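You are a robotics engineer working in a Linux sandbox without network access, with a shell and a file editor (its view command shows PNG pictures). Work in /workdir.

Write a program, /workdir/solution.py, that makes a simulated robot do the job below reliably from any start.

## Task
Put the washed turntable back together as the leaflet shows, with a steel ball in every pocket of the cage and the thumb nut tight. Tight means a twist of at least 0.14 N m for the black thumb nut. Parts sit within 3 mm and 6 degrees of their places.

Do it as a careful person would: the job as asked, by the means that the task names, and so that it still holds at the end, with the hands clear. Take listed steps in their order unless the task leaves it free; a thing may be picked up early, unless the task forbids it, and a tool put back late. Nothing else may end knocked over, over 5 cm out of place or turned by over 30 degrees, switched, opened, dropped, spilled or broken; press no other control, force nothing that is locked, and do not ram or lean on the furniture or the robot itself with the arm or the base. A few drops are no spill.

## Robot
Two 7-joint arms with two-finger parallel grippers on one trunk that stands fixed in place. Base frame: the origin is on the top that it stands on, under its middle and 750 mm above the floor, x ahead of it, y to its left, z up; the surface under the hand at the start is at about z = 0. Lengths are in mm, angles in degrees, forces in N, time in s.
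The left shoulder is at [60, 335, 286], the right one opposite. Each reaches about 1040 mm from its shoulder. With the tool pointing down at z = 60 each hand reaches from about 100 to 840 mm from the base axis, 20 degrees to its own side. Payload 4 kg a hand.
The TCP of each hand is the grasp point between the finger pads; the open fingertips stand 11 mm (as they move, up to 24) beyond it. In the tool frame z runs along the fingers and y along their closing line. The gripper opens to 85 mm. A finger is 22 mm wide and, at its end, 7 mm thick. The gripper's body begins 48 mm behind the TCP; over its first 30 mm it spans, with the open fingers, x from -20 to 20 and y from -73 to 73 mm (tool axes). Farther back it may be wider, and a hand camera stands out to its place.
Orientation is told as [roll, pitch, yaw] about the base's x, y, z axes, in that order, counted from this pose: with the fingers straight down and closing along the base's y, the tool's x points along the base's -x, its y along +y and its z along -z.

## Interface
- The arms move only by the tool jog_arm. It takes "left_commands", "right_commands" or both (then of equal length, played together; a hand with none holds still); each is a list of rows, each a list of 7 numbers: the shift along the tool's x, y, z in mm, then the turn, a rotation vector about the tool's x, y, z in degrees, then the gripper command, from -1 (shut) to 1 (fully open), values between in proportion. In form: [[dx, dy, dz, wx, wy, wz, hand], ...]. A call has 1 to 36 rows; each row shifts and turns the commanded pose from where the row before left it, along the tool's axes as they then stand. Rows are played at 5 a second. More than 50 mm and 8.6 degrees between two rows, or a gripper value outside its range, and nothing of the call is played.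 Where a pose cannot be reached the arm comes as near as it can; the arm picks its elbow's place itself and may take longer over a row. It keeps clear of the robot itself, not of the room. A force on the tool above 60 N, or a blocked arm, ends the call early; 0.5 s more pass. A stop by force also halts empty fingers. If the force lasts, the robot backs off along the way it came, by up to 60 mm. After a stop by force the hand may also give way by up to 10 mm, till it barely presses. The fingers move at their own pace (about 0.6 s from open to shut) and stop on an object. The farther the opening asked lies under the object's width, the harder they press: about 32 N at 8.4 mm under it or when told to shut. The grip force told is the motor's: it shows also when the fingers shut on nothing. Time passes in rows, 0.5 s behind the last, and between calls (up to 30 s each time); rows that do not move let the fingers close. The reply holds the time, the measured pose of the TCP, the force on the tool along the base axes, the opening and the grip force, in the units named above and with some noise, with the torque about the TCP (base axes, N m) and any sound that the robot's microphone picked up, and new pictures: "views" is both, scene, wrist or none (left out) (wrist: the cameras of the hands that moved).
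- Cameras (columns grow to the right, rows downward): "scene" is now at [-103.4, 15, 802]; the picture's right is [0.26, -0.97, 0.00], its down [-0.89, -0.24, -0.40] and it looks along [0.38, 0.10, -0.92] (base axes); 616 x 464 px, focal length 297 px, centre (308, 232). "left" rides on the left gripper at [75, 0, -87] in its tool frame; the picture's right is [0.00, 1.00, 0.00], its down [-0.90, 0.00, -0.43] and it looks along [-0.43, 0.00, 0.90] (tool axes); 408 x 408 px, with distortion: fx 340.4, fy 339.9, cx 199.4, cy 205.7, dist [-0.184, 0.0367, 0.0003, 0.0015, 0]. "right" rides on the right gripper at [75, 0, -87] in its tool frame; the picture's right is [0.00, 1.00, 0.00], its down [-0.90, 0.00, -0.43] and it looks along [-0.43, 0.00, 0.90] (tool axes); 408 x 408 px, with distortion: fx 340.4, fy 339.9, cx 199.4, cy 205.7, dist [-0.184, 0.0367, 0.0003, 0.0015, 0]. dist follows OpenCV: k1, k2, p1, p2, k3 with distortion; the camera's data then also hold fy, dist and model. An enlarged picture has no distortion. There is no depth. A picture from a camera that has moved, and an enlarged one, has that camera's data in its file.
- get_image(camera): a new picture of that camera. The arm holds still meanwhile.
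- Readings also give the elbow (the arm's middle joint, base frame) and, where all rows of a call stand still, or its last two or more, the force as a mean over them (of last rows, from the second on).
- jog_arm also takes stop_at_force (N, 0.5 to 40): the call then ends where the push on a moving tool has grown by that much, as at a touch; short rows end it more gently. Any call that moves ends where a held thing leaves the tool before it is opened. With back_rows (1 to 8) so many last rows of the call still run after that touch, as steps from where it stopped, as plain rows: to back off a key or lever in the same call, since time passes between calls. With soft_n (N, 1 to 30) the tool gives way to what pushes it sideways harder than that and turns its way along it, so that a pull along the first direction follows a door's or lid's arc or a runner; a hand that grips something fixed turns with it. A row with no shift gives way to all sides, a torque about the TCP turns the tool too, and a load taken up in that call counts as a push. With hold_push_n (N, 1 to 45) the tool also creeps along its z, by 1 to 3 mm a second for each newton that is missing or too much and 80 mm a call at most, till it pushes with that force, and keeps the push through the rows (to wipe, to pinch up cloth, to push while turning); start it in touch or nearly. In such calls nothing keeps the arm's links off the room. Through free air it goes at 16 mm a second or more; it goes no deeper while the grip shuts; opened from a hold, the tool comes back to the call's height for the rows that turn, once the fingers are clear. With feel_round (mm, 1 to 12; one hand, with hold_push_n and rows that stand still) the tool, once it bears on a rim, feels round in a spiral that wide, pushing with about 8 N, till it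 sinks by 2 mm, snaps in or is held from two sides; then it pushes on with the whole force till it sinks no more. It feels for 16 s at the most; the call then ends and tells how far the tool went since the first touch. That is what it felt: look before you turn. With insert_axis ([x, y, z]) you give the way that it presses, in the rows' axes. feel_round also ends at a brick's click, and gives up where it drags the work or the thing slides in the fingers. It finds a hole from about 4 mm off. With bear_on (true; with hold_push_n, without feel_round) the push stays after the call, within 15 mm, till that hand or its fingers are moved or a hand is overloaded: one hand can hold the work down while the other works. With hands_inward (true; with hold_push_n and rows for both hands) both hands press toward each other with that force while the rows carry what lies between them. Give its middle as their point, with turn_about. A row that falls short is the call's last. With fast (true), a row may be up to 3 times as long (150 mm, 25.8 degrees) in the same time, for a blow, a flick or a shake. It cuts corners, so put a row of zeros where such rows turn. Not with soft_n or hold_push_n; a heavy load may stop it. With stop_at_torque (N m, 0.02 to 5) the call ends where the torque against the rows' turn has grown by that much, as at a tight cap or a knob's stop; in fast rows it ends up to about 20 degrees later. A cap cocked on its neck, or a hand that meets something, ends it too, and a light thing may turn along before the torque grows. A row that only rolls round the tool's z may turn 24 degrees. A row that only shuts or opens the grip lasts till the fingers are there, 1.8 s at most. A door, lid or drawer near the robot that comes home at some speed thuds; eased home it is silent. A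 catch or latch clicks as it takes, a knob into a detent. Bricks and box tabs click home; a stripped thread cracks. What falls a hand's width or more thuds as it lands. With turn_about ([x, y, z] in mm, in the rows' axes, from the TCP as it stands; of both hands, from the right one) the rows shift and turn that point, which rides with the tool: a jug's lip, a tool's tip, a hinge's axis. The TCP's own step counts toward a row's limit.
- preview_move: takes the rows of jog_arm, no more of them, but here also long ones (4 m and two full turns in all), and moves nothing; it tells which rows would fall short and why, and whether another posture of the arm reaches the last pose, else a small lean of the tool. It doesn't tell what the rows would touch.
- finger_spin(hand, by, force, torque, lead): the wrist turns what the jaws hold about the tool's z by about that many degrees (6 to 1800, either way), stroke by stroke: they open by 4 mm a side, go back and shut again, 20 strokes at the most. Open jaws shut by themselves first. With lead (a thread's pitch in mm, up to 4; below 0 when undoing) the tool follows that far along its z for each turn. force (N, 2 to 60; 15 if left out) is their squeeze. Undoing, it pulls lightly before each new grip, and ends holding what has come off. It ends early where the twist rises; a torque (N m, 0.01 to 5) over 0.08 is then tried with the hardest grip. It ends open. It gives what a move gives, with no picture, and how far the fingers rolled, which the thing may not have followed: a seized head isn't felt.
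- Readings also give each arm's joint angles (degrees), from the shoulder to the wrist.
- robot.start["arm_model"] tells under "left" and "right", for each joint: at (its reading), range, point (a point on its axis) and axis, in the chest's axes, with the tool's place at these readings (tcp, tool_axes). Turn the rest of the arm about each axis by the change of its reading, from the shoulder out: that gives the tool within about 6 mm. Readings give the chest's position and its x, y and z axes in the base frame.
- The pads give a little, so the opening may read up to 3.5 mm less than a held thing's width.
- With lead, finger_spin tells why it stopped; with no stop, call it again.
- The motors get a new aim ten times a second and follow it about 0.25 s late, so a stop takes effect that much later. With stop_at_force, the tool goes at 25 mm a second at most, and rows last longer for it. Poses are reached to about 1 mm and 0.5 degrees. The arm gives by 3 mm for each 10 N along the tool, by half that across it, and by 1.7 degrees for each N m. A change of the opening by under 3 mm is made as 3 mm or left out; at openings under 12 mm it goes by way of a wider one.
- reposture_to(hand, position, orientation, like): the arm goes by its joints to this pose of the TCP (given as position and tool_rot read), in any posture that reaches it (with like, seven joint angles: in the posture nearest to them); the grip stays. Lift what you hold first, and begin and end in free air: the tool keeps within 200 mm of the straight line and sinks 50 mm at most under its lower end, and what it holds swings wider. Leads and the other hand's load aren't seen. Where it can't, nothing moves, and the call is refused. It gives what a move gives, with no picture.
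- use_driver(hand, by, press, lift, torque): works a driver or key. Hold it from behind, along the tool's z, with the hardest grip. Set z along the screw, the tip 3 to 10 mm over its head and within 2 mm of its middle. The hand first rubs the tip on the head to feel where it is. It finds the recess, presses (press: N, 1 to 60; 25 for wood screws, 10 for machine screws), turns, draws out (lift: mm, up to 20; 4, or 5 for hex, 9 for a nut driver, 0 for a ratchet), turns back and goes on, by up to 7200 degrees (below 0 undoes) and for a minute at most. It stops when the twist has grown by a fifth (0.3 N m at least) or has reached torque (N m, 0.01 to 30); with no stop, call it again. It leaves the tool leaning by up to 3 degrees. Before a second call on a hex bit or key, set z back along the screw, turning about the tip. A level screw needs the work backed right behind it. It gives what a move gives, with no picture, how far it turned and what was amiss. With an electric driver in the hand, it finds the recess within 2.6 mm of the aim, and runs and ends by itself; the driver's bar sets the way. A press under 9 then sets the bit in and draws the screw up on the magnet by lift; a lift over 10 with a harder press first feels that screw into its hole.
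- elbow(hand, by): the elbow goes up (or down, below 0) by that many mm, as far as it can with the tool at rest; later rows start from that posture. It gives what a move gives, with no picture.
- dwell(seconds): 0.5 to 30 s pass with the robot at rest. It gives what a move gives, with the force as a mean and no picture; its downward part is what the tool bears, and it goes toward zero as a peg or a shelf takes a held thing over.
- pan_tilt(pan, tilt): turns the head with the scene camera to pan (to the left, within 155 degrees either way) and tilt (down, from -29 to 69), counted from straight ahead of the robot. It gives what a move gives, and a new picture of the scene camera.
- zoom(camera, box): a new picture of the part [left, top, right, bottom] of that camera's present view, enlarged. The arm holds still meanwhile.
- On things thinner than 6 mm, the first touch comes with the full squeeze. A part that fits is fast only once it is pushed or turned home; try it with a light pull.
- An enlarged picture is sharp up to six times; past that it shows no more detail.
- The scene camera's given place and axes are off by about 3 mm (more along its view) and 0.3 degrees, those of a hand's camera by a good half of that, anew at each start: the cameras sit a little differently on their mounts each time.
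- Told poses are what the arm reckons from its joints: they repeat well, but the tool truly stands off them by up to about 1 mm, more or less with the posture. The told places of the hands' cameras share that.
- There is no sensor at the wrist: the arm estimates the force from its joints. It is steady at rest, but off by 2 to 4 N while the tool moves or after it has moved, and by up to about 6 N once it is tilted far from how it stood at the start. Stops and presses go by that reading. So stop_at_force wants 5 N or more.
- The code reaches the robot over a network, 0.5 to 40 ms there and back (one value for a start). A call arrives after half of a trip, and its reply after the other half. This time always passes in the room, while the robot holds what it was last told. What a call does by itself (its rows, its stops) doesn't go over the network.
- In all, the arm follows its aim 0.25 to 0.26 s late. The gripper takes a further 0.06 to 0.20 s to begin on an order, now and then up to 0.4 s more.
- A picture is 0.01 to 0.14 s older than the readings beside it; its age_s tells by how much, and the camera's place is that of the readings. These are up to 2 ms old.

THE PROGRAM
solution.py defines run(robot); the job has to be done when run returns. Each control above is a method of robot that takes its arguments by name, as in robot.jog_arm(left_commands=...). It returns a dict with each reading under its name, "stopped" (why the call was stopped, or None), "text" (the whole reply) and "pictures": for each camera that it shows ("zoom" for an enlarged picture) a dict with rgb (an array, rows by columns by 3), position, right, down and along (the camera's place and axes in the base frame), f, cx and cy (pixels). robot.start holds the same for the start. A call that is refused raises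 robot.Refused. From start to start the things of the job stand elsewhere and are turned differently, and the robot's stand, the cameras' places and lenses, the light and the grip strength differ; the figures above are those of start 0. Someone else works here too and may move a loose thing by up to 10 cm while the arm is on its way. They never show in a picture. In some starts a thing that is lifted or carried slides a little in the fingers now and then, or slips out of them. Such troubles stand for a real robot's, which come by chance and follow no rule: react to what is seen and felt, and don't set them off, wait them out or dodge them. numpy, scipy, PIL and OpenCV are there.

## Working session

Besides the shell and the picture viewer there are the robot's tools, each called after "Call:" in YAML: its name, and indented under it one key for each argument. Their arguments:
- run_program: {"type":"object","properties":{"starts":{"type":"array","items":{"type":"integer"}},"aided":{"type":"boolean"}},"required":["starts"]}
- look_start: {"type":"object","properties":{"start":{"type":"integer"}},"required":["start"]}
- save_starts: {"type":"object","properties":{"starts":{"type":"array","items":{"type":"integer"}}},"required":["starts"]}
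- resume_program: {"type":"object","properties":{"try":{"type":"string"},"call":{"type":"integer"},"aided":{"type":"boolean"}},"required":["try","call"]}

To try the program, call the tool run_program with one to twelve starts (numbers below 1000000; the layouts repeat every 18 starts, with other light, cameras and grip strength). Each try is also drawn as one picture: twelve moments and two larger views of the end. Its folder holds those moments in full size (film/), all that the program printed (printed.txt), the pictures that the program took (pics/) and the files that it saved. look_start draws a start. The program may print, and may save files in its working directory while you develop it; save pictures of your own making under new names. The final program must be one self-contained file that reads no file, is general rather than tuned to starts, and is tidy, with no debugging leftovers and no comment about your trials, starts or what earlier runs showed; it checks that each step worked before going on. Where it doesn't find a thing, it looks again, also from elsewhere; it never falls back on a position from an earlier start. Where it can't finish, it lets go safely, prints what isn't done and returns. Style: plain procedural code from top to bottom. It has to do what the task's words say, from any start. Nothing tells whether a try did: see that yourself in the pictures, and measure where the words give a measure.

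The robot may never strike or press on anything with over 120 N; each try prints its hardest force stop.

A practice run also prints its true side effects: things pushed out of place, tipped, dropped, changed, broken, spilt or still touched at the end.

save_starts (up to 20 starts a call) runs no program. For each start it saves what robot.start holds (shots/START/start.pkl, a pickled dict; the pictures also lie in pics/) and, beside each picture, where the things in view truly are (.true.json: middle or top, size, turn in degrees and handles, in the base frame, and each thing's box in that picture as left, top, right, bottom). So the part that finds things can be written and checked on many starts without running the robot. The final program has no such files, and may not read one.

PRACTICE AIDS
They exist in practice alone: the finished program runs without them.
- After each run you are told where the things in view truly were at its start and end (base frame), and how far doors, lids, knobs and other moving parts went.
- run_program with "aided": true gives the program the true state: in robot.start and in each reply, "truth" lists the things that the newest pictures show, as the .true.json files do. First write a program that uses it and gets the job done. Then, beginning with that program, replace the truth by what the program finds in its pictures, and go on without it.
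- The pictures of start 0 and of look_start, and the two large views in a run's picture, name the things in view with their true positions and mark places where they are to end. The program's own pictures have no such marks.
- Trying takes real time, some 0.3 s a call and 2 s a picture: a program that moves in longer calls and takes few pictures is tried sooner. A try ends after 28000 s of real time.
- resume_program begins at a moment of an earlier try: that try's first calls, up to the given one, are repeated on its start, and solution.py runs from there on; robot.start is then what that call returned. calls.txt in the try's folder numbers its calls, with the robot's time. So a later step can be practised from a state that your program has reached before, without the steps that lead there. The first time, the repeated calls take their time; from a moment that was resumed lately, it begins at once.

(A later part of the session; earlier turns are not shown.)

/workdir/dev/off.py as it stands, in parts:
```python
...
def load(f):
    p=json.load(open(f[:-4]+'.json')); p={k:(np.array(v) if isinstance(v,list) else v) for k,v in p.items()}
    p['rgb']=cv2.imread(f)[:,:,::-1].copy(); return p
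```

```bash
cd /workdir && ls && ls dev runs && cat dev/p1.py
```

```text
data
dev
pics
runs
shots
solution.py
start0
tmp
dev:
dims.py
dims2.py
dims3.py
lib0.py
mont.py
off.py
p1.py
p2.py
p3.py
t_ball.py
t_find.py
t_fit.py

runs:
002_start1
003_start0
004_start0
005_start0
006_start0
006_start1
006_start2
006_start3
006_start4
006_start5
006_start6
006_start7
006_start8
007_start10
007_start11
007_start12
007_start13
007_start14
007_start15
007_start16
007_start17
007_start9
008_start15
"""Reassemble a stripped turntable: cage, six balls, hub, collar, thumb nut, plate.

Lengths are in mm and angles in degrees. A pose is a 4 x 4 matrix in the base frame; a part's
own origin is the middle of its underside and its z is its axis.
"""
import cv2
import numpy as np
from scipy.ndimage import maximum_filter
from scipy.spatial.transform import Rotation

# ---------------------------------------------------------------- the parts and the gripper

# Each part as a stack of cylinders (radius, bottom, top) ...
SOLIDS = {
    "foot": [(78, 0, 10), (47, 10, 26), (6, 26, 74), (4, 74, 88)],
    "cage": [(46, 0, 6), (11, 6, 15)],
    "ball": [(8, 0, 16)],
    "hub": [(45, 0, 6), (22, 6, 22), (19.5, 22, 24)],
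    "collar": [(11.9, 0, 8)],
    "nut": [(14.2, 0, 14)],
    "plate": [(28, 0, 46), (90, 46, 53.4)],
}
# ... and the circular edges that a camera sees of it (radius, height).
RIMS = {
    "foot": [(78, 10), (47.05, 26)],
    "cage": [(45.85, 6), (46, 0), (6.5, 15)],
    "hub": [(44.95, 6), (45, 0), (6.5, 24), (19.45, 24)],
    "collar": [(11.75, 8), (11.9, 0.3), (7.4, 8), (6.42, 7)],
    "nut": [(14.2, 14), (14.2, 0), (4.32, 14)],
    "plate": [(90, 53.2)],
}
# The corners of the board as the head sees it and of the leaning leaflet's face.
OUTLINES = {
    "board": [(-160, -400, 2), (160, -400, 10), (160, 400, 10), (-160, 400, 2)],
    "leaflet": [(0, -210, 2), (150, -210, 263), (150, 210, 263), (0, 210, 2)],
}
POCKET_CIRCLE, POCKET_RADIUS, BALL_RADIUS = 32.0, 8.56, 8.0
BOARD_TOP, RACE_HEIGHT, SPINDLE_HEIGHT = 10.0, 26.0, 88.0
TABLE_AREA = np.array([[-60.0, -480.0], [660.0, 700.0]])
UP = np.array([0.0, 0.0, 1.0])


def unit(v):
    return v / np.linalg.norm(v, axis=-1, keepdims=True)


def turn(vector):
    return Rotation.from_rotvec(vector, degrees=True).as_matrix()


def turn_of(matrix):
    return Rotation.from_matrix(matrix).as_rotvec(degrees=True)


def pose(position=(0, 0, 0), axes=np.eye(3)):
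    out = np.eye(4)
    out[:3, :3], out[:3, 3] = axes, position
    return out


def shifted(frame, shift):
    return pose(frame[:3, 3] + shift, frame[:3, :3])


def apply(frame, points):
    return np.asarray(points, float) @ frame[:3, :3].T + frame[:3, 3]


def swing(a, b):
    """The shortest rotation that takes direction a to direction b."""
    cross = np.cross(a, b)
    size = np.linalg.norm(cross)
    return turn(cross / max(size, 1e-12) * np.degrees(np.arctan2(size, a @ b)))


def tilt_of(frame):
    return float(np.degrees(np.arccos(min(1.0, abs(frame[2, 2])))))


def heading(angle):
    return np.array([np.cos(np.radians(angle)), np.sin(np.radians(angle)), 0.0])


def finger_reach(gap):
    """How far the fingertips stand beyond the TCP."""
    return 24.4 - 13.4 * ((gap - 10) / 75) ** 2


def gripper_boxes(gap):
    """Pads, fingers, linkage, body, wrist and camera as (low corner, high corner) in tool axes."""
    tip, half = finger_reach(gap), gap / 2
    boxes = [([-20, -40, -78], [20, 40, -48]), ([-46, -46, -330], [46, 46, -78]),
             ([46, -25, -125], [92, 25, -92])]
    for x, y0, y1, z0, z1 in ((11, half, half + 7.5, tip - 18, tip),
                              (11, half, half + 14, tip - 38, tip - 18),
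                              (14, half + 2, half + 31, tip - 58, tip - 38),
                              (20, 0, 65 + gap / 10, -88, min(tip - 58, -40))):
        boxes += [([-x, y0, z0], [x, y1, z1]), ([-x, -y1, z0], [x, -y0, z1])]
    return np.array(boxes, float)
```

```bash
cd /workdir && cat dev/p2.py && cat dev/p3.py
```

```text
# ---------------------------------------------------------------- measuring in pictures

def project(picture, points):
    """Pixel (column, row) of base-frame points, with whole numbers at pixel centres."""
    d = np.asarray(points, float) - picture["position"]
    depth = np.maximum(d @ picture["along"], 1.0)
    x, y = d @ picture["right"] / depth, d @ picture["down"] / depth
    if "dist" in picture:
        k1, k2, p1, p2, k3 = picture["dist"]
        r2 = np.minimum(x * x + y * y, 1.2)
        s = 1 + r2 * (k1 + r2 * (k2 + r2 * k3))
        x, y = (x * s + 2 * p1 * x * y + p2 * (r2 + 2 * x * x),
                y * s + 2 * p2 * x * y + p1 * (r2 + 2 * y * y))
    return np.stack([picture["cx"] - 0.5 + picture["f"] * x,
                     picture["cy"] - 0.5 + picture.get("fy", picture["f"]) * y], -1)


def pixels_per_mm(picture, point):
    return picture["f"] / ((point - picture["position"]) @ picture["along"])


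def in_picture(picture, pixels, margin=0):
    size = np.array(picture["rgb"].shape[1::-1])
    return ((pixels >= margin) & (pixels <= size - 1 - margin)).all(-1)


def sample(image, pixels):
    pixels = pixels.astype(np.float32)
    return cv2.remap(image, pixels[..., 0], pixels[..., 1], cv2.INTER_LINEAR,
                     borderMode=cv2.BORDER_REPLICATE)


def crop(picture, point, radius):
    """The piece of a picture that shows `radius` mm around a point."""
    reach = radius * pixels_per_mm(picture, point) * 1.25
    size = np.array(picture["rgb"].shape[1::-1])
    low = np.clip(project(picture, point) - reach, 0, size - 8).astype(int)
    high = np.clip(project(picture, point) + reach, low + 8, size).astype(int)
    return dict(picture, rgb=picture["rgb"][low[1]:high[1], low[0]:high[0]],
                cx=picture["cx"] - low[0], cy=picture["cy"] - low[1])


def log_colours(rgb):
    return np.log(rgb.astype(np.float32) + 20)


def edge_field(image, blur, floor):
    """Edge direction at twice its angle, as a complex number whose size nears 1 on a clear edge."""
    smooth = cv2.GaussianBlur(image, (0, 0), blur)
    gx = cv2.Sobel(smooth, -1, 1, 0) * (blur / 8)
    gy = cv2.Sobel(smooth, -1, 0, 1) * (blur / 8)
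    xx, yy, xy = (gx * gx).sum(2), (gy * gy).sum(2), (gx * gy).sum(2)
    return (xx - yy + 2j * xy) / (xx + yy + floor ** 2)


def behind_part(points, eye, kind, frame):
    """Which points a part hides from the eye."""
    into = np.linalg.inv(frame)
    start = apply(into, points)
    ray = apply(into, eye) - start
    ray[np.abs(ray) < 1e-9] = 1e-9
    nearest = -(start[:, :2] * ray[:, :2]).sum(1) / (ray[:, :2] ** 2).sum(1)
    hidden = np.zeros(len(points), bool)
    for radius, bottom, top in SOLIDS[kind]:
        a, b = (bottom + 0.3 - start[:, 2]) / ray[:, 2], (top - 0.3 - start[:, 2]) / ray[:, 2]
        low, high = np.maximum(np.minimum(a, b), 0), np.minimum(np.maximum(a, b), 1)
        closest = start[:, :2] + np.clip(nearest, low, high)[:, None] * ray[:, :2]
        hidden |= (low < high) & (np.linalg.norm(closest, axis=1) < radius - 0.15)
    return hidden


def gripper_mask(picture):
    """Where a hand's own fingers stand in the picture of its camera."""
    mask = np.zeros(picture["rgb"].shape[:2], np.uint8)
    if "tool" in picture:
        for low, high in gripper_boxes(picture["gap"])[3:]:
            corners = np.array(np.meshgrid(*zip(low, high))).reshape(3, -1).T
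            pixels = np.clip(project(picture, apply(picture["tool"], corners)), -2e4, 2e4)
            cv2.fillConvexPoly(mask, cv2.convexHull(pixels.astype(np.int32)), 1)
    return mask


def model_edges(kind, frame, eye):
    """Points on a part's edges, and next to each a second point along the same edge."""
    def circle(radius, middle, count):
        angle = np.arange(count)[:, None] * 2 * np.pi / count + [0, 0.01]
        return np.stack([np.cos(angle), np.sin(angle), 0 * angle], -1) * radius + middle

    if kind in OUTLINES:
        corners = np.array(OUTLINES[kind], float)
        share = (np.linspace(0.03, 0.97, 40)[:, None] + [0, 0.001])[..., None]
        return apply(frame, np.concatenate([a + share * (b - a) for a, b in zip(corners, np.roll(corners, 1, 0))]))
    if kind == "ball":
        middle = frame[:3, 3] + BALL_RADIUS * frame[:3, 2]
        facing = pose(middle, swing(UP, unit(eye - middle)))
        return apply(facing, circle(BALL_RADIUS - 0.06, 0, 90))
    circles = [circle(r, h * UP, int(np.clip(5 * r, 40, 110))) for r, h in RIMS[kind]]
    if kind == "cage":
        circles += [circle(POCKET_RADIUS, POCKET_CIRCLE * heading(60 * i) + 6 * UP, 24) for i in range(6)]
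    return apply(frame, np.concatenate(circles))


def visible_edges(view, kind, frame, others):
    """Pixels and normals of a part's edges, and which of them the picture can show."""
    eye = view["position"]
    points = model_edges(kind, frame, eye)
    pixels = project(view, points)
    along = unit(pixels[:, 1] - pixels[:, 0])
    pixels = pixels[:, 0]
    shown = in_picture(view, pixels, 3) & (sample(view["mask"], pixels[None])[0] == 0)
    for other, place in list(others) + ([(kind, frame)] if kind in RIMS else []):
        shown &= ~behind_part(points[:, 0], eye, other, place)
    return pixels, along[:, ::-1] * [1, -1], shown


def nearest_edges(image, pixels, normals, span):
    """The offset of the clearest edge along each normal, and its strength."""
    steps = np.linspace(-span, span, 33)
    line = pixels[:, None] + steps[None, :, None] * normals[:, None]
    along = (normals[:, ::-1] * [1, -1])[:, None]
    profile = sum(sample(image, line + k * along) for k in (-3, -1.5, 0, 1.5, 3)) / 5
    strength = np.linalg.norm(np.gradient(profile, steps, axis=1), axis=2)
    best = (strength * np.exp(-(steps / span) ** 2)).argmax(1).clip(1, len(steps) - 2)
    before, peak, after = (strength[np.arange(len(best)), best + k] for k in (-1, 0, 1))
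    between = (0.5 * (before - after) / np.minimum(before - 2 * peak + after, -1e-9)).clip(-1, 1)
    return steps[best] + between * (steps[1] - steps[0]), peak


def nudged(frame, change):
    return pose(frame[:3, 3] + change[:3], turn(change[3:]) @ frame[:3, :3])


def prepare(picture, kind, point):
    """A picture together with the filtered images that fitting this kind of part needs."""
    image = log_colours(picture["rgb"])
    if kind in OUTLINES:
        image, slack = (image - image.mean(2, keepdims=True)) / 2, 3.0
    else:
        slack = 0.15 + SOLIDS[kind][0][0] / 100
    blur = max(1.0, slack * pixels_per_mm(picture, point))
    return dict(picture, mask=gripper_mask(picture), blur=blur, smooth=cv2.GaussianBlur(image, (0, 0), 0.9),
                coarse=edge_field(image, blur, 0.02), fine=edge_field(image, max(1.2, blur / 2), 0.012))


def refine_pose(views, kind, start, spread, others):
    """Pull a model onto the pictures' edges; `spread` is how far from `start` it may plausibly lie."""
    frame = start
    for width in (3, 3, 2, 2, 1, 1, 0, 0):
        terms = []
        for view in views:
            pixels, normals, shown = visible_edges(view, kind, frame, others)
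            if shown.sum() < 12:
                return frame
            span = max(2.5, width * view["blur"])
            pixels, normals = pixels[shown], normals[shown]
            offsets, strength = nearest_edges(view["smooth"], pixels, normals, span)
            moved = [project(view, model_edges(kind, nudged(frame, 0.01 * e), view["position"])[shown, 0])
                     for e in np.eye(6)]
            slopes = np.stack([((m - pixels) * normals).sum(1) / 0.01 for m in moved], 1)
            terms.append(np.c_[np.c_[slopes, offsets] / (span / 5), np.minimum(strength / 0.01, 1)])
        terms = np.concatenate(terms)
        slopes, offsets, trust = terms[:, :6], terms[:, 6], terms[:, 7]
        astray = np.r_[frame[:3, 3] - start[:3, 3], turn_of(frame[:3, :3] @ start[:3, :3].T)]
        change = np.zeros(6)
        for _ in range(6):
            weight = trust / (1 + (offsets - slopes @ change) ** 2) ** 2 / 9
            change = np.linalg.solve(slopes.T * weight @ slopes + np.diag(spread ** -2.0),
                                     slopes.T * weight @ offsets - astray * spread ** -2.0)
        frame = nudged(frame, change)
    return frame


def support_of(views, field, kind, frame, others, shifts=np.zeros((1, 2))):
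    """For each level shift of a model, how well the pictures' edges agree with it (1 at best)."""
    total = np.zeros(len(shifts))
    for view in views:
        pixels, normals, shown = visible_edges(view, kind, frame, others)
        if shown.sum() >= 24:
            per_mm = project(view, frame[:3, 3] + np.eye(3)[:2]) - project(view, frame[:3, 3])
            at = np.rint(pixels[shown] + (shifts @ per_mm)[:, None]).astype(int)
            rows, columns = view[field].shape
            found = view[field][at[..., 1].clip(0, rows - 1), at[..., 0].clip(0, columns - 1)]
            total += (found * (normals[shown] @ [1, -1j]) ** 2).real.mean(1)
    return total / len(views)


def fit_part(pictures, kind, guesses, search, spread, others=()):
    """The pose that explains the pictures best, within `search` mm of a guess, and its edge support."""
    views = [prepare(picture, kind, guesses[0][:3, 3]) for picture in pictures]
    step = min(view["blur"] / pixels_per_mm(view, guesses[0][:3, 3]) for view in views) * 1.3
    steps = np.arange(-int(search / step), int(search / step) + 1) * step
    shifts = np.stack(np.meshgrid(steps, steps), -1).reshape(-1, 2)
    starts = []
    for guess in guesses:
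        support = support_of(views, "coarse", kind, guess, others, shifts)
        starts.append((support.max(), shifted(guess, np.r_[shifts[support.argmax()], 0])))
    fits = [refine_pose(views, kind, start, np.array(spread, float), others)
            for _, start in sorted(starts, key=lambda s: -s[0])[:4]]
    supports = [support_of(views, "fine", kind, frame, others)[0] for frame in fits]
    return fits[int(np.argmax(supports))], float(max(supports))


def lying_guesses(kind, eye, seen_at, aslant):
    """Ways in which a part whose top was seen at this point may lie: flat on table or board, or aslant."""
    height = BALL_RADIUS if kind == "ball" else RIMS[kind][0][1]
    lies = [(0, np.eye(3)), (BOARD_TOP, np.eye(3))]
    if aslant:
        tilts = (8,) if kind in ("cage", "hub") else (12, 25, 38)
        lies = [(SOLIDS[kind][0][0] * np.sin(np.radians(t)), turn(t * heading(a)))
                for t in tilts for a in range(0, 360, 30)]
    guesses = []
    for level, axes in lies:
        top = eye + (seen_at - eye) * (level + height * axes[2, 2] - eye[2]) / (seen_at[2] - eye[2])
        guesses += [pose(top - height * axes[:, 2], axes @ turn(spin * UP))
                    for spin in (range(0, 60, 10) if kind == "cage" else (0,))]
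    return guesses


def fit_lying(pictures, kind, seen_at, search, others=()):
    """The pose of a loose part and its edge support; it counts as flat unless a slant fits better."""
    eye, spin = pictures[0]["position"], 20 if kind == "cage" else 0.01
    frame, support = fit_part(pictures, kind, lying_guesses(kind, eye, seen_at, False), search,
                              (20, 20, 0.3, 0.1, 0.1, spin), others)
    if kind != "ball":
        guesses = lying_guesses(kind, eye, seen_at, True) if kind not in ("foot", "plate") else []
        aslant, better = fit_part(pictures, kind, guesses + [frame], search, (20, 20, 4, 15, 15, spin), others)
        if better > support + 0.03 and tilt_of(aslant) > (1.5 if SOLIDS[kind][0][0] > 20 else 5):
            return aslant, better
    return frame, support


# ---------------------------------------------------------------- finding things in a picture

def top_view(picture, height):
    """The picture redrawn on a level plane at 1 mm a pixel: log colours, where it is valid, its corner."""
    low, high = TABLE_AREA
    if "tool" in picture:
        low, high = np.maximum(low, picture["tool"][:2, 3] - 260), np.minimum(high, picture["tool"][:2, 3] + 260)
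    x, y = np.meshgrid(np.arange(low[0], high[0]), np.arange(low[1], high[1]))
    pixels = project(picture, np.stack([x, y, np.full_like(x, height)], -1))
    valid = in_picture(picture, pixels, 1) & (sample(gripper_mask(picture), pixels) == 0)
    return sample(log_colours(picture["rgb"]), pixels), valid, low


def ring_kernel(inner, outer):
    steps = np.arange(-int(outer), int(outer) + 1)
    distance = np.hypot(*np.meshgrid(steps, steps))
    return ((distance >= inner) & (distance <= outer)).astype(np.uint8)


def ring_mean(image, inner, outer):
    kernel = ring_kernel(inner, outer).astype(np.float32)
    return cv2.filter2D(image, -1, kernel / kernel.sum())


def circle_evidence(field, radius):
    """At each pixel, how well the edges around it follow a circle of this radius (1 at best)."""
    steps = np.arange(-int(radius) - 3, int(radius) + 4)
    offset = steps[None] + 1j * steps[:, None]
    weight = np.exp(-(np.abs(offset) - radius) ** 2)
    kernel = (weight / weight.sum() * np.exp(2j * np.angle(offset))).astype(np.complex64)
    field = field.astype(np.complex64)
    return cv2.filter2D(field.real, -1, kernel.real) + cv2.filter2D(field.imag, -1, kernel.imag)


def likeness(kind, image, valid):
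    """At each pixel of a top view, how much it looks like the middle of this part's top edge."""
    radius = BALL_RADIUS if kind == "ball" else RIMS[kind][0][0]
    field = edge_field(image, 0.7 + radius / 35, 0.04) * valid
    outline = circle_evidence(field, radius)
    red, blue = image[..., 0], image[..., 2]
    if kind == "ball":
        pale = image.min(2)
        around = (ring_mean(pale, 11, 16) + cv2.dilate(ring_mean(pale, 0, 3), ring_kernel(13, 14))) / 2
        shine = cv2.dilate(cv2.GaussianBlur(pale, (0, 0), 1), ring_kernel(0, 4)) - around
        grey = ring_mean(blue - red, 0, 4) > -0.4
        return grey * (np.clip(ring_mean(pale, 0, 5) - around, 0, 0.35) + np.clip(shine, 0, 0.7) / 2) \
            * (0.6 + outline)
    if kind == "collar":
        lighter = ring_mean(red, 7.5, 11) - ring_mean(red, 15, 19)
        yellow = ring_mean(red - blue, 7.5, 11) - np.maximum(ring_mean(red - blue, 15, 19), 0.3)
        brass = (lighter > -0.5) & ((yellow > 0.1) | (lighter - ring_mean(red, 0, 4) + ring_mean(red, 15, 19) > 0.3))
        return brass * (outline + circle_evidence(field, 6.8)) / 2
    if kind == "nut":
        dull = (ring_mean(red, 6, 12) - ring_mean(red, 18, 22) < 0.4) & (ring_mean(red - blue, 6, 12) < 0.5)
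        return dull * (outline + circle_evidence(field, 4.3)) / 2
    blueness = ring_mean(blue - red, 0.7 * radius, 0.95 * radius)
    return outline * {"foot": blueness > 0.15, "hub": blueness > 0.15, "cage": blueness < -0.35,
                      "plate": np.abs(blueness) < 0.4}[kind]


def behind_leaflet(points, eye, leaflet):
    """Which points lie in the leaflet's part of the view."""
    corners = apply(leaflet, np.array(OUTLINES["leaflet"], float))
    sides = np.cross(corners - eye, np.roll(corners, 1, 0) - eye)
    inside = (points - eye) @ sides.T
    return (inside > 0).all(1) | (inside < 0).all(1)


def find_parts(picture, kind, others, leaflet=None, near=None, count=1):
    """Up to `count` parts of a kind as (pose, certainty), the surest first; `others` are known parts."""
    height = BOARD_TOP / 2 + (BALL_RADIUS if kind == "ball" else RIMS[kind][0][1])
    image, valid, corner = top_view(picture, height)
    score = likeness(kind, image, valid) * valid
    rows, columns = np.nonzero((score == maximum_filter(score, 13)) & (score > 0.25))
    order = np.argsort(-score[rows, columns])
    rows, columns = rows[order], columns[order]
    points = np.c_[columns + corner[0], rows + corner[1], np.full(len(rows), height)]
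    free = np.ones(len(points), bool)
    for other, frame in others:
        free &= np.linalg.norm(points[:, :2] - frame[:2, 3], axis=1) > SOLIDS[other][0][0] + 2
        free &= ~behind_part(points, picture["position"], other, frame)
    if leaflet is not None:
        free &= ~behind_leaflet(points, picture["position"], leaflet)
    if near is not None:
        free &= np.linalg.norm(points[:, :2] - near[:2], axis=1) < 130
    found = []
    for point, like in list(zip(points[free], score[rows, columns][free]))[:count + 3]:
        piece = crop(picture, point, max(r for r, _, _ in SOLIDS[kind]) + 18)
        frame, support = fit_lying([piece], kind, point, 4, others)
        found.append((frame, (support + like) / 2))
    return sorted([f for f in found if f[1] > FOUND], key=lambda f: -f[1])[:count]


def find_outline(picture, kind, around):
    """The pose of the board or the leaflet, searched for around a point on the table."""
    guesses = [pose(around * [1, 1, 0], turn(yaw * UP)) for yaw in np.arange(-12, 13, 1.5)]
    return fit_part([picture], kind, guesses, 150, (30, 30, 0.01, 0.01, 0.01, 5))
```

```bash
cd /workdir && cat dev/lib0.py dev/t_find.py dev/t_fit.py dev/dims2.py dev/off.py dev/mont.py
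```

```text
import numpy as np, cv2, pickle
from scipy.spatial.transform import Rotation as Rot
R0=np.diag([-1.,1,-1])
S={}
def rpy(r,p,y): return Rot.from_euler('xyz',[r,p,y],degrees=True).as_matrix()@R0
def note(r):
    S['last']=dict(S.get('last',{}),**{k:v for k,v in r.items() if k!='pictures'}); return r
def pose(h):
    l=S['last']; return np.array(l[h+'_position'],float),rpy(*l[h+'_tool_rot'])
def rows_to(p0,Ra,p1,Rb,g,step=30,turn=7):
    w=Rot.from_matrix(Ra.T@Rb).as_rotvec(degrees=True)
    n=int(max(1,np.ceil(np.linalg.norm(p1-p0)/step),np.ceil(np.linalg.norm(w)/turn)))
    out=[];R=Ra
    for i in range(n):
        out.append([*map(float,R.T@(p1-p0)/n),*map(float,w/n),float(g)])
        R=R@Rot.from_rotvec(w/n,degrees=True).as_matrix()
    return out
def move(h,p=None,R=None,g=None,step=30,turn=7,**kw):
    p0,Ra=pose(h)
    if g is not None: S[h]=g
    rows=rows_to(p0,Ra,p0 if p is None else np.array(p,float),Ra if R is None else R,S.get(h,1),step,turn)
    kw.setdefault('views','none')
    for i in range(0,len(rows),36):
        r=note(S['robot'].jog_arm(**{h+'_commands':rows[i:i+36]},**kw))
        if r['stopped']: print('STOP',r['stopped']); break
    return r
def brief(h,tag=''):
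    l=S['last']; print(tag,l['t'],h,l[h+'_position'],l[h+'_tool_rot'],'F',l[h+'_wrist_force'],'T',l[h+'_ft_torque'],'gap',l[h+'_finger_gap'],l[h+'_grip_force'],'J',l[h+'_joint angles'])
def proj(p,P):
    d=np.atleast_2d(P)-p['position']; x=d@p['right']/(d@p['along']); y=d@p['down']/(d@p['along'])
    if 'dist' in p:
        k1,k2,p1,p2,k3=p['dist']; r2=x*x+y*y; s=1+k1*r2+k2*r2*r2+k3*r2**3
        x,y=x*s+2*p1*x*y+p2*(r2+2*x*x),y*s+p1*(r2+2*y*y)+2*p2*x*y
    return np.c_[p['cx']+p['f']*x,p['cy']+p.get('fy',p['f'])*y]
def img(c): return S['robot'].get_image(camera=c)['pictures'][c]
def zoom(c,p,P,rad):
    u=proj(p,P)[0]; H,W=p['rgb'].shape[:2]
    w=max(p['f']*rad/((np.array(P)-p['position'])@p['along']),H/12); w=min(w,H/2)
    wx=w*W/H
    u=np.clip(u,[wx,w],[W-wx,H-w])
    r=S['robot'].zoom(camera=c,box=[int(u[0]-wx),int(u[1]-w),int(u[0]+wx),int(u[1]+w)])
    return r['pictures']['zoom']
def begin(robot):
    S['robot']=robot; note(robot.start)
import sys,pickle,time; sys.path.insert(0,'dev')
from t_fit import *
exec(open('dev/p3.py').read())
FOUND=0.3
def mosaic(d):
    p=d['scene']; big=cv2.resize(p['rgb'],None,fx=4,fy=4,interpolation=cv2.INTER_CUBIC)
    for t in d['tiles']:
        a,b=int(round(4*p['cx']-t['cx'])),int(round(4*p['cy']-t['cy']))
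        old=big[b:b+464,a:a+616]; old[:]=np.clip(t['rgb']*np.median((old+1.)/(t['rgb']+1.),axis=(0,1)),0,255)
    return dict(p,rgb=big,f=4*p['f'],cx=4*p['cx'],cy=4*p['cy'])
if __name__=='__main__':
  for i in map(int,sys.argv[1:]):
    d=pickle.load(open(f'data/s{i}.pkl','rb')); m=mosaic(d); t0=time.time()
    T={}
    for t in d['truth']: T.setdefault(t['name'].split()[-1],[]).append(np.array(t['centre']))
    others=[];leaf=None;out=[]
    for k in('foot','plate','hub','cage','nut','collar','ball'):
        n=6 if k=='ball' else 1
        F=find_parts(m,k,others,leaf,count=n+1)
        err=[min(np.linalg.norm(f[:2,3]-c[:2]) for c in T[k]) for f,s in F]
        out.append(f"{k} {min([s for f,s in F[:n]] or [0]):.2f}|{F[n][1] if len(F)>n else 0:.2f} e{max(err[:n] or [99]):.0f}"+('!!!' if len(F)<n or max(err[:n])>16 else ''))
        others+=[(k,f) for f,s in F[:n]]
        if k=='foot':
            b,s=find_outline(m,'board',F[0][0][:3,3]); out.append(f"board {s:.2f} {np.round(b[:2,3]-T['board'][0][:2])}")
            leaf,s=find_outline(m,'leaflet',apply(b,[200,0,0])); out.append(f"leaf {s:.2f} {np.round(leaf[:2,3]-T['leaflet'][0][:2])}")
    print(i,f'{time.time()-t0:.0f}s',' '.join(out))
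import pickle,sys,time
exec(open('dev/p1.py').read()+open('dev/p2.py').read())
def draw(p,kind,frame,others=(),size=200):
    im=p['rgb'][:,:,::-1].copy()
    px,n,sh=visible_edges(dict(p,mask=gripper_mask(p)),kind,frame,others)
    s=size/im.shape[0]; im=cv2.resize(im,None,fx=s,fy=s,interpolation=cv2.INTER_AREA)
    for u in px[sh][::2]: im[int((u[1]+.5)*s),int((u[0]+.5)*s)]=(255,0,255)
    return im
def grid(ims,n):
    ims=list(ims)
    while len(ims)%n: ims.append(0*ims[0])
    return np.vstack([np.hstack(ims[i:i+n]) for i in range(0,len(ims),n)])
if __name__=='__main__':
    D=[pickle.load(open(f'data/s{i}.pkl','rb')) for i in range(18)]
    for kind in sys.argv[1:]:
        ims=[];out=[];t0=time.time()
        for i,d in enumerate(D):
            for t,h,q,z,ps in d['looks']:
                if not t['name'].endswith(kind) or np.hypot(*(ps[0]-t['centre'])[:2])>20: continue
                c=np.array(t['centre']); top=c+[1.5,-1.5,(8 if kind=='ball' else RIMS[kind][0][1])-t['size'][2]/2]
                for t2,h2,q2,z2,ps2 in d['looks']:
                    k2=t2['name'].split()[-1]
                    if h2==h and k2 in('foot','hub','cage') and np.hypot(*(ps2[0]-t2['centre'])[:2])<20:
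                        f,_=fit_part([z2],k2,[pose([*t2['centre'][:2],10],turn(a*UP)) for a in range(0,60,10)],7,(20,20,20,10,10,20))
                        z=dict(z,position=z['position']-[0,0,apply(f,[0,0,t2['size'][2]/2])[2]-t2['centre'][2]]); break
                f,s=fit_lying([z],kind,top,7)
                e=apply(f,[0,0,t['size'][2]/2])-c
                out.append(f"{i}:{s:.2f}"+(f" e{np.round(e,1).tolist()} t{tilt_of(f):.0f}/{t['tilt']}" if abs(e[2])>1 or (kind!='ball' and abs(tilt_of(f)-t['tilt'])>1.5) else ''))
                ims.append(draw(z,kind,f))
        print(kind,round((time.time()-t0)/len(out),2),'s:',' '.join(out))
        cv2.imwrite(f'tmp/{kind}.png',grid(ims,9))
import sys; sys.path.insert(0,'dev')
import pickle,cv2,numpy as np
from lib0 import proj,Rot
from scipy.optimize import least_squares
L=pickle.load(open('runs/005_start0/log.pkl','rb'))
def corrected(p,Rt,cal):
    q=dict(p); q['position']=p['position']+Rt@cal[:3]
    D=Rot.from_rotvec(Rt@cal[3:],degrees=True).as_matrix()
    for k in('right','down','along'): q[k]=D@p[k]
    return q
A=np.linspace(0,2*np.pi,90,endpoint=False)
def ring(c,r,z): return np.c_[c[0]+r*np.cos(A),c[1]+r*np.sin(A),z+0*A]
def edges(p,P,rng):
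    u=proj(p,P); t=np.roll(u,-1,0)-np.roll(u,1,0); n=np.c_[t[:,1],-t[:,0]]; n/=np.linalg.norm(n,axis=1)[:,None]
    s=np.arange(-rng,rng+.01,.25); q=(u[:,None]+s[None,:,None]*n[:,None]-.5).astype(np.float32)
    im=cv2.GaussianBlur(p['rgb'].astype(np.float32),(0,0),.8)
    v=cv2.remap(im,q[...,0],q[...,1],cv2.INTER_CUBIC)
    g=np.linalg.norm(np.gradient(v,axis=1),axis=2)
    k=g.argmax(1); return u+s[k][:,None]*n,n,g.max(1)
def solve(views,x0,model,prior,rngs=(10,6,3,2,2)):
    x=np.array(x0,float)
    for rng in rngs:
        obs=[[edges(p,P,rng) for P in Ps] for p,Ps in (model(x,v) for v in views)]
        def res(x):
            out=[]
            for v,o in zip(views,obs):
                p,Ps=model(x,v)
                for P,(e,n,g) in zip(Ps,o): out.append(((proj(p,P)-e)*n).sum(1))
            return np.r_[np.concatenate(out),prior(x)]
        r=least_squares(res,x,loss='cauchy',f_scale=max(.4,rng/8)); x=r.x
    return x,np.median(abs(r.fun))
CAL={}
for h in('right','left'):
    V=[l for l in L if l[0]=='foot' and l[1]==h]
    def model(x,v): return corrected(v[3],v[4][1],x[:6]),[ring(x[6:8],x[8],x[9]),ring(x[6:8],78,20)]
    x,m=solve(V,[0]*6+[356,44,46,36],model,lambda x:x[:6]/[2,2,2,.2,.2,.2]*.5)
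    print(h,np.round(x,2),m); CAL[h]=x[:6]
    for v in V:
        def model2(y,v): return corrected(v[3],v[4][1],CAL[h]),[ring(y,x[8],x[9]+y[2]),ring(y,78,20+y[2])]
        y,m=solve([v],[*x[6:8],0],model2,lambda x:[],(4,2,2)); print('  ',np.round(y,2),round(m,2))
def profile(v,c,z,rs):
    p=corrected(v[3],v[4][1],CAL[v[1]]); im=cv2.GaussianBlur(p['rgb'].astype(np.float32),(0,0),.6)
    q=np.array([proj(p,ring(c,r,z)) for r in rs]).astype(np.float32)-.5
    return cv2.remap(im,q[...,0],q[...,1],cv2.INTER_CUBIC)
for tag,c,circ in (('hub',[440,-138],[(45,16),(6.4,34),(20,34)]),('nut',[325,-283],[(14,24),(4.2,24)]),('cage',[415,243],[(46,16),(6.5,25),(10.5,25)]),('plate',[426,429],[(90,64),(20,64),(45,64),(70,64)])):
    for v in [l for l in L if l[0]==tag]:
        def model(x,v): return corrected(v[3],v[4][1],CAL[v[1]]),[ring(x[:2],x[2+2*i],x[3+2*i]) for i in range(len(circ))]
        x0=np.r_[c,np.ravel(circ)]
        x,m=solve([v],x0,model,lambda x:(x-x0)[3:4]*100,(8,5,3,2,2)); print(tag,np.round(x,2),round(m,2))
pickle.dump(CAL,open('tmp/cal.pkl','wb'))
import numpy as np, cv2, json, glob
def load(f):
    p=json.load(open(f[:-4]+'.json')); p={k:(np.array(v) if isinstance(v,list) else v) for k,v in p.items()}
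    p['rgb']=cv2.imread(f)[:,:,::-1].copy(); return p
import cv2,numpy as np,sys
out,cols,size=sys.argv[1],int(sys.argv[2]),int(sys.argv[3])
ims=[]
for f in sys.argv[4:]:
    im=cv2.imread(f); s=size/im.shape[1]
    im=cv2.resize(im,None,fx=s,fy=s,interpolation=cv2.INTER_AREA if s<1 else cv2.INTER_CUBIC)
    cv2.putText(im,f.split('/')[-1][:-4],(2,12),0,.4,(255,0,255),1); ims.append(im)
H=max(i.shape[0] for i in ims)
ims=[cv2.copyMakeBorder(i,0,H-i.shape[0],0,0,0) for i in ims]
while len(ims)%cols: ims.append(np.zeros_like(ims[0]))
cv2.imwrite(out,np.vstack([np.hstack(ims[i:i+cols]) for i in range(0,len(ims),cols)]))
```

View /workdir/start0/pics/000_scene.png

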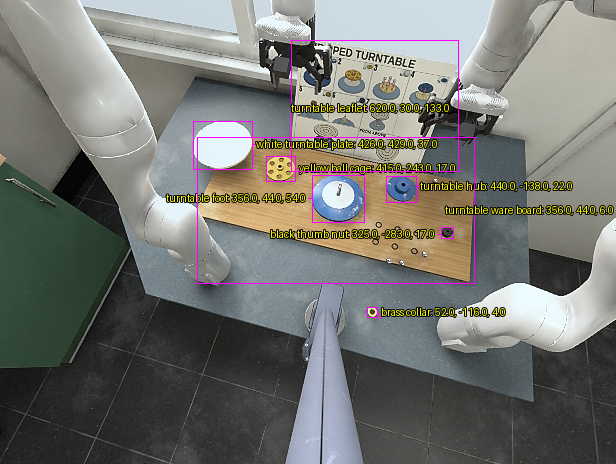

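```bash
cd /workdir && cat solution.py | sed -n '45,200p'; ls runs/008_start15 runs/005_start0 | head -50; cat runs/008_start15/printed.txt | head -40 | cut -c1-260; python3 -c "
import pickle
d=pickle.load(open('shots/0/start.pkl','rb'))
print({k:(v if k not in('pictures','arm_model','text') else '...') for k,v in d.items()})
print(d['arm_model'])
print(d['text'])
print({k:v for k,v in d['pictures']['left'].items() if k!='rgb'})
"; nproc; ls shots
```

```text
def run(robot):
    begin(robot)
    move('left',[330,380,380],rpy(0,0,45)); move('right',[411,-111,140],rpy(0,0,-30))
    r=robot.preview_move(right_commands=rows_to(*pose('right'),np.array([187,97,140.]),rpy(0,0,-30),1,45)); print(r['text'])
    r=move('right',[187,97,140],rpy(0,0,-30),step=45); print(r['text'][:90],'...',r['text'][-500:])
    def J(rows,**k):
        r=note(robot.jog_arm(right_commands=rows,views='none',**k)); return r['right_position']+r['right_tool_rot']
    Z=[0,0,0,0,0,0,1]
    for T in ([356,44,140],[400,100,160]):
        move('right',T,rpy(0,0,0)); brief('right')
        for i in range(4): print('zero',J([Z]))
        print('dwell',robot.dwell(seconds=2)['right_position'])
        for d in ([.4,0,0],)*4+([-.4,0,0],)*4+([0,.4,0],)*4+([0,-.4,0],)*4: print(d,J([d+[0,0,0,1]]))
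        for i in range(4): print('down',J([[0,0,2,0,0,0,1]]*3))
runs/005_start0:
calls.txt
film
film.png
log.pkl
pics
printed.txt
solution.py

runs/008_start15:
calls.txt
film
film.png
pics
printed.txt
solution.py
right hand would fall short: row 3, 4, 5, 6, 7 (row 3: joint 1 at its end (1 is at the shoulder); short by 37.0 mm and 0.0 degrees; another posture of the arm reaches the last pose)
t: 7.6
left_position: [329.7, 379.4, 380.6]
left_tool_rot: [0.0, -0.2, 45.1]
left_wrist_fo ... .12, 0.04]
right_finger_gap: 85.2
right_grip_force: 0.1
right_joint angles: [175.4, -56.8, 93.4, 111.4, 59.6, 75.8, 48.3]
right_elbow: [408.9, -346.1, 520.8]
right hand out of reach, approached as far as the arm can: row 3 (row 3: joint 1 at its end (1 is at the shoulder); short by 37.0 mm and 0.0 degrees)
right joints allow a turn about the tool's z of: [220.0, -130.0]
chest position: [-0.2, 0.0, 285.7]
chest axes: [[1.0, 0.0, 0.0], [0.0, 1.0, 0.0], [0.0, 0.0, 1.0]]
head pan, tilt: [17.9, 60.0]
 8.3 right [343.5, -45.4, 140.5] [0.0, -0.1, -29.8] F [-0.4, 0.2, 0.0] T [0.15, -0.04, 0.02] gap 85.2 0.0 J [175.6, -56.0, 94.4, 111.0, 58.9, 75.0, 49.1]
zero [343.3, -45.5, 140.3, 0.0, 0.0, -29.8]
zero [343.3, -45.5, 140.4, 0.0, 0.0, -29.8]
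zero [343.4, -45.5, 140.4, 0.0, 0.0, -29.8]
zero [343.4, -45.5, 140.4, 0.0, 0.0, -29.8]
dwell [343.4, -45.5, 140.4]
[0.4, 0, 0] [343.3, -45.5, 140.4, 0.1, 0.0, -29.8]
[0.4, 0, 0] [343.5, -45.6, 140.4, 0.1, 0.0, -29.9]
[0.4, 0, 0] [342.5, -45.9, 140.4, 0.0, 0.0, -29.8]
[0.4, 0, 0] [343.3, -45.4, 140.7, 0.7, 0.0, -29.8]
[-0.4, 0, 0] [343.3, -45.2, 140.3, 0.7, 0.0, -29.9]
[-0.4, 0, 0] [343.4, -45.3, 140.7, 0.7, -0.1, -29.8]
[-0.4, 0, 0] [343.5, -46.3, 140.4, 0.7, 0.0, -29.8]
[-0.4, 0, 0] [343.5, -46.4, 140.2, 0.3, -0.1, -29.9]
[0, 0.4, 0] [343.4, -46.4, 140.2, 0.3, -0.1, -29.8]
[0, 0.4, 0] [343.9, -45.8, 140.3, 0.3, -0.1, -29.8]
[0, 0.4, 0] [344.0, -45.8, 140.5, 0.3, -0.1, -29.9]
[0, 0.4, 0] [344.9, -45.2, 140.3, 0.3, -0.1, -29.9]
[0, -0.4, 0] [343.9, -45.2, 140.4, 0.3, -0.1, -29.9]
[0, -0.4, 0] [344.0, -45.2, 140.6, 0.3, -0.1, -29.9]
[0, -0.4, 0] [343.1, -46.2, 140.2, 0.3, -0.1, -29.9]
[0, -0.4, 0] [342.9, -46.1, 140.3, 0.3, 0.0, -29.9]
down [344.1, -46.5, 134.6, 0.4, 0.0, -29.9]
down [343.8, -47.0, 128.9, 0.3, -0.1, -29.9]
down [345.7, -46.8, 127.5, 0.6, 0.3, -30.4]
down [345.4, -46.7, 120.6, 0.7, 0.4, -30.4]
{'stopped': None, 'text': '...', 't': 0.0, 'left_position': [423.1, 180.2, 333.9], 'left_tool_rot': [0.0, 0.0, 0.1], 'left_wrist_force': [0.0, 0.0, 0.0], 'left_ft_torque': [0.0, 0.0, 0.0], 'left_finger_gap': 85.3, 'left_grip_force': 0.0, 'left_joint angles': [-1.1, 13.7, -30.0, 87.8, 6.9, 80.4, 150.6], 'left_elbow': [155.9, 338.1, 694.9], 'right_position': [429.2, -165.8, 266.3], 'right_tool_rot': [0.0, -0.1, 0.0], 'right_wrist_force': [0.0, 0.0, 0.0], 'right_ft_torque': [0.0, 0.0, 0.0], 'right_finger_gap': 85.3, 'right_grip_force': 0.1, 'right_joint angles': [-8.4, 20.8, -44.1, 95.2, 15.3, 70.1, 140.9], 'right_elbow': [203.0, -358.0, 681.0], 'chest position': [-0.2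, -0.1, 285.9], 'chest axes': [[1.0, 0.0004, 0.0], [-0.0004, 1.0, 0.0], [0.0, 0.0, 1.0]], 'head pan, tilt': [14.9, 66.7], 'pictures': '...', 'arm_model': '...'}
{'left': {'at': [-1.1, 13.67, -30.01, 87.82, 6.86, 80.37, 150.6], 'range': [[-175.0, 175.0], [-126.0, 126.0], [-175.0, 175.0], [2.0, 145.0], [-175.0, 175.0], [-117.0, 117.0], [-175.0, 175.0]], 'point': [[60.0, 330.0, -128.3], [59.9, 335.4, 0.0], [109.5, 342.7, 204.5], [156.2, 338.1, 409.6], [332.3, 231.8, 375.4], [423.3, 180.4, 357.7], [423.1, 180.2, 190.2]], 'axis': [[0.0, 0.0, -1.0], [-0.0192, 0.9998, 0.0], [0.2363, 0.0045, 0.9717], [0.4692, 0.8751, -0.1182], [0.8592, -0.4834, -0.1676], [0.4902, 0.8716, -0.0004], [-0.0004, -0.0002, -1.0]], 'slides': [False, False, False, False, False, False, False], 'tcp': [423.0, 180.2, 48.2], 'tool_axes': [[-1.0, -0.0009, 0.0004], [-0.0009, 1.0, -0.0002], [-0.0004, -0.0002, -1.0]]}, 'right': {'at': [-8.36, 20.83, -44.14, 95.21, 15.3, 70.12, 140.87], 'range': [[-175.0, 175.0], [-126.0, 126.0], [-175.0, 175.0], [2.0, 145.0], [-175.0, 175.0], [-117.0, 117.0], [-175.0, 175.0]], 'point': [[60.0, -330.0, -128.3], [59.2, -335.3, 0.0], [132.3, -352.5, 196.7], [202.9, -358.3, 394.9], [351.6, -229.4, 325.8], [428.8, -166.4, 289.9], [428.9, -166.2, 122.4]], 'axis': [[0.0, 0.0, 1.0], [0.1455, 0.9894, 0.0], [-0.3518, 0.0517, -0.9346], [-0.5396, 0.8047, 0.2476], [-0.7298, -0.5937, 0.3389], [-0.6312, 0.7756, -0.0007], [-0.0013, -0.0002, 1.0]], 'slides': [False, False, False, False, False, False, False], 'tcp': [429.1, -166.2, -19.6], 'tool_axes': [[-1.0, -0.0002, -0.0013], [-0.0002, 1.0, 0.0002], [0.0013, 0.0002, -1.0]]}}
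t: 0.0
left_position: [423.1, 180.2, 333.9]
left_tool_rot: [0.0, 0.0, 0.1]
left_wrist_force: [0.0, 0.0, 0.0]
left_ft_torque: [0.0, 0.0, 0.0]
left_finger_gap: 85.3
left_grip_force: 0.0
left_joint angles: [-1.1, 13.7, -30.0, 87.8, 6.9, 80.4, 150.6]
left_elbow: [155.9, 338.1, 694.9]
right_position: [429.2, -165.8, 266.3]
right_tool_rot: [0.0, -0.1, 0.0]
right_wrist_force: [0.0, 0.0, 0.0]
right_ft_torque: [0.0, 0.0, 0.0]
right_finger_gap: 85.3
right_grip_force: 0.1
right_joint angles: [-8.4, 20.8, -44.1, 95.2, 15.3, 70.1, 140.9]
right_elbow: [203.0, -358.0, 681.0]
chest position: [-0.2, -0.1, 285.9]
chest axes: [[1.0, 0.0004, 0.0], [-0.0004, 1.0, 0.0], [0.0, 0.0, 1.0]]
head pan, tilt: [14.9, 66.7]
{'position': array([348.2, 180.5, 421.3]), 'right': array([-3.0e-04,  1.0e+00, -1.8e-03]), 'down': array([0.903 , 0.0011, 0.4297]), 'along': array([ 0.4297, -0.0015, -0.903 ]), 'f': 340.4, 'cx': 199.4, 'cy': 205.7, 'fy': 339.9, 'dist': array([-0.184 ,  0.0367,  0.0003,  0.0015,  0.    ]), 'model': 'radial', 'age_s': 0.023}
2
0
1
10
11
12
13
14
15
16
17
2
3
4
5
6
7
8
9
```

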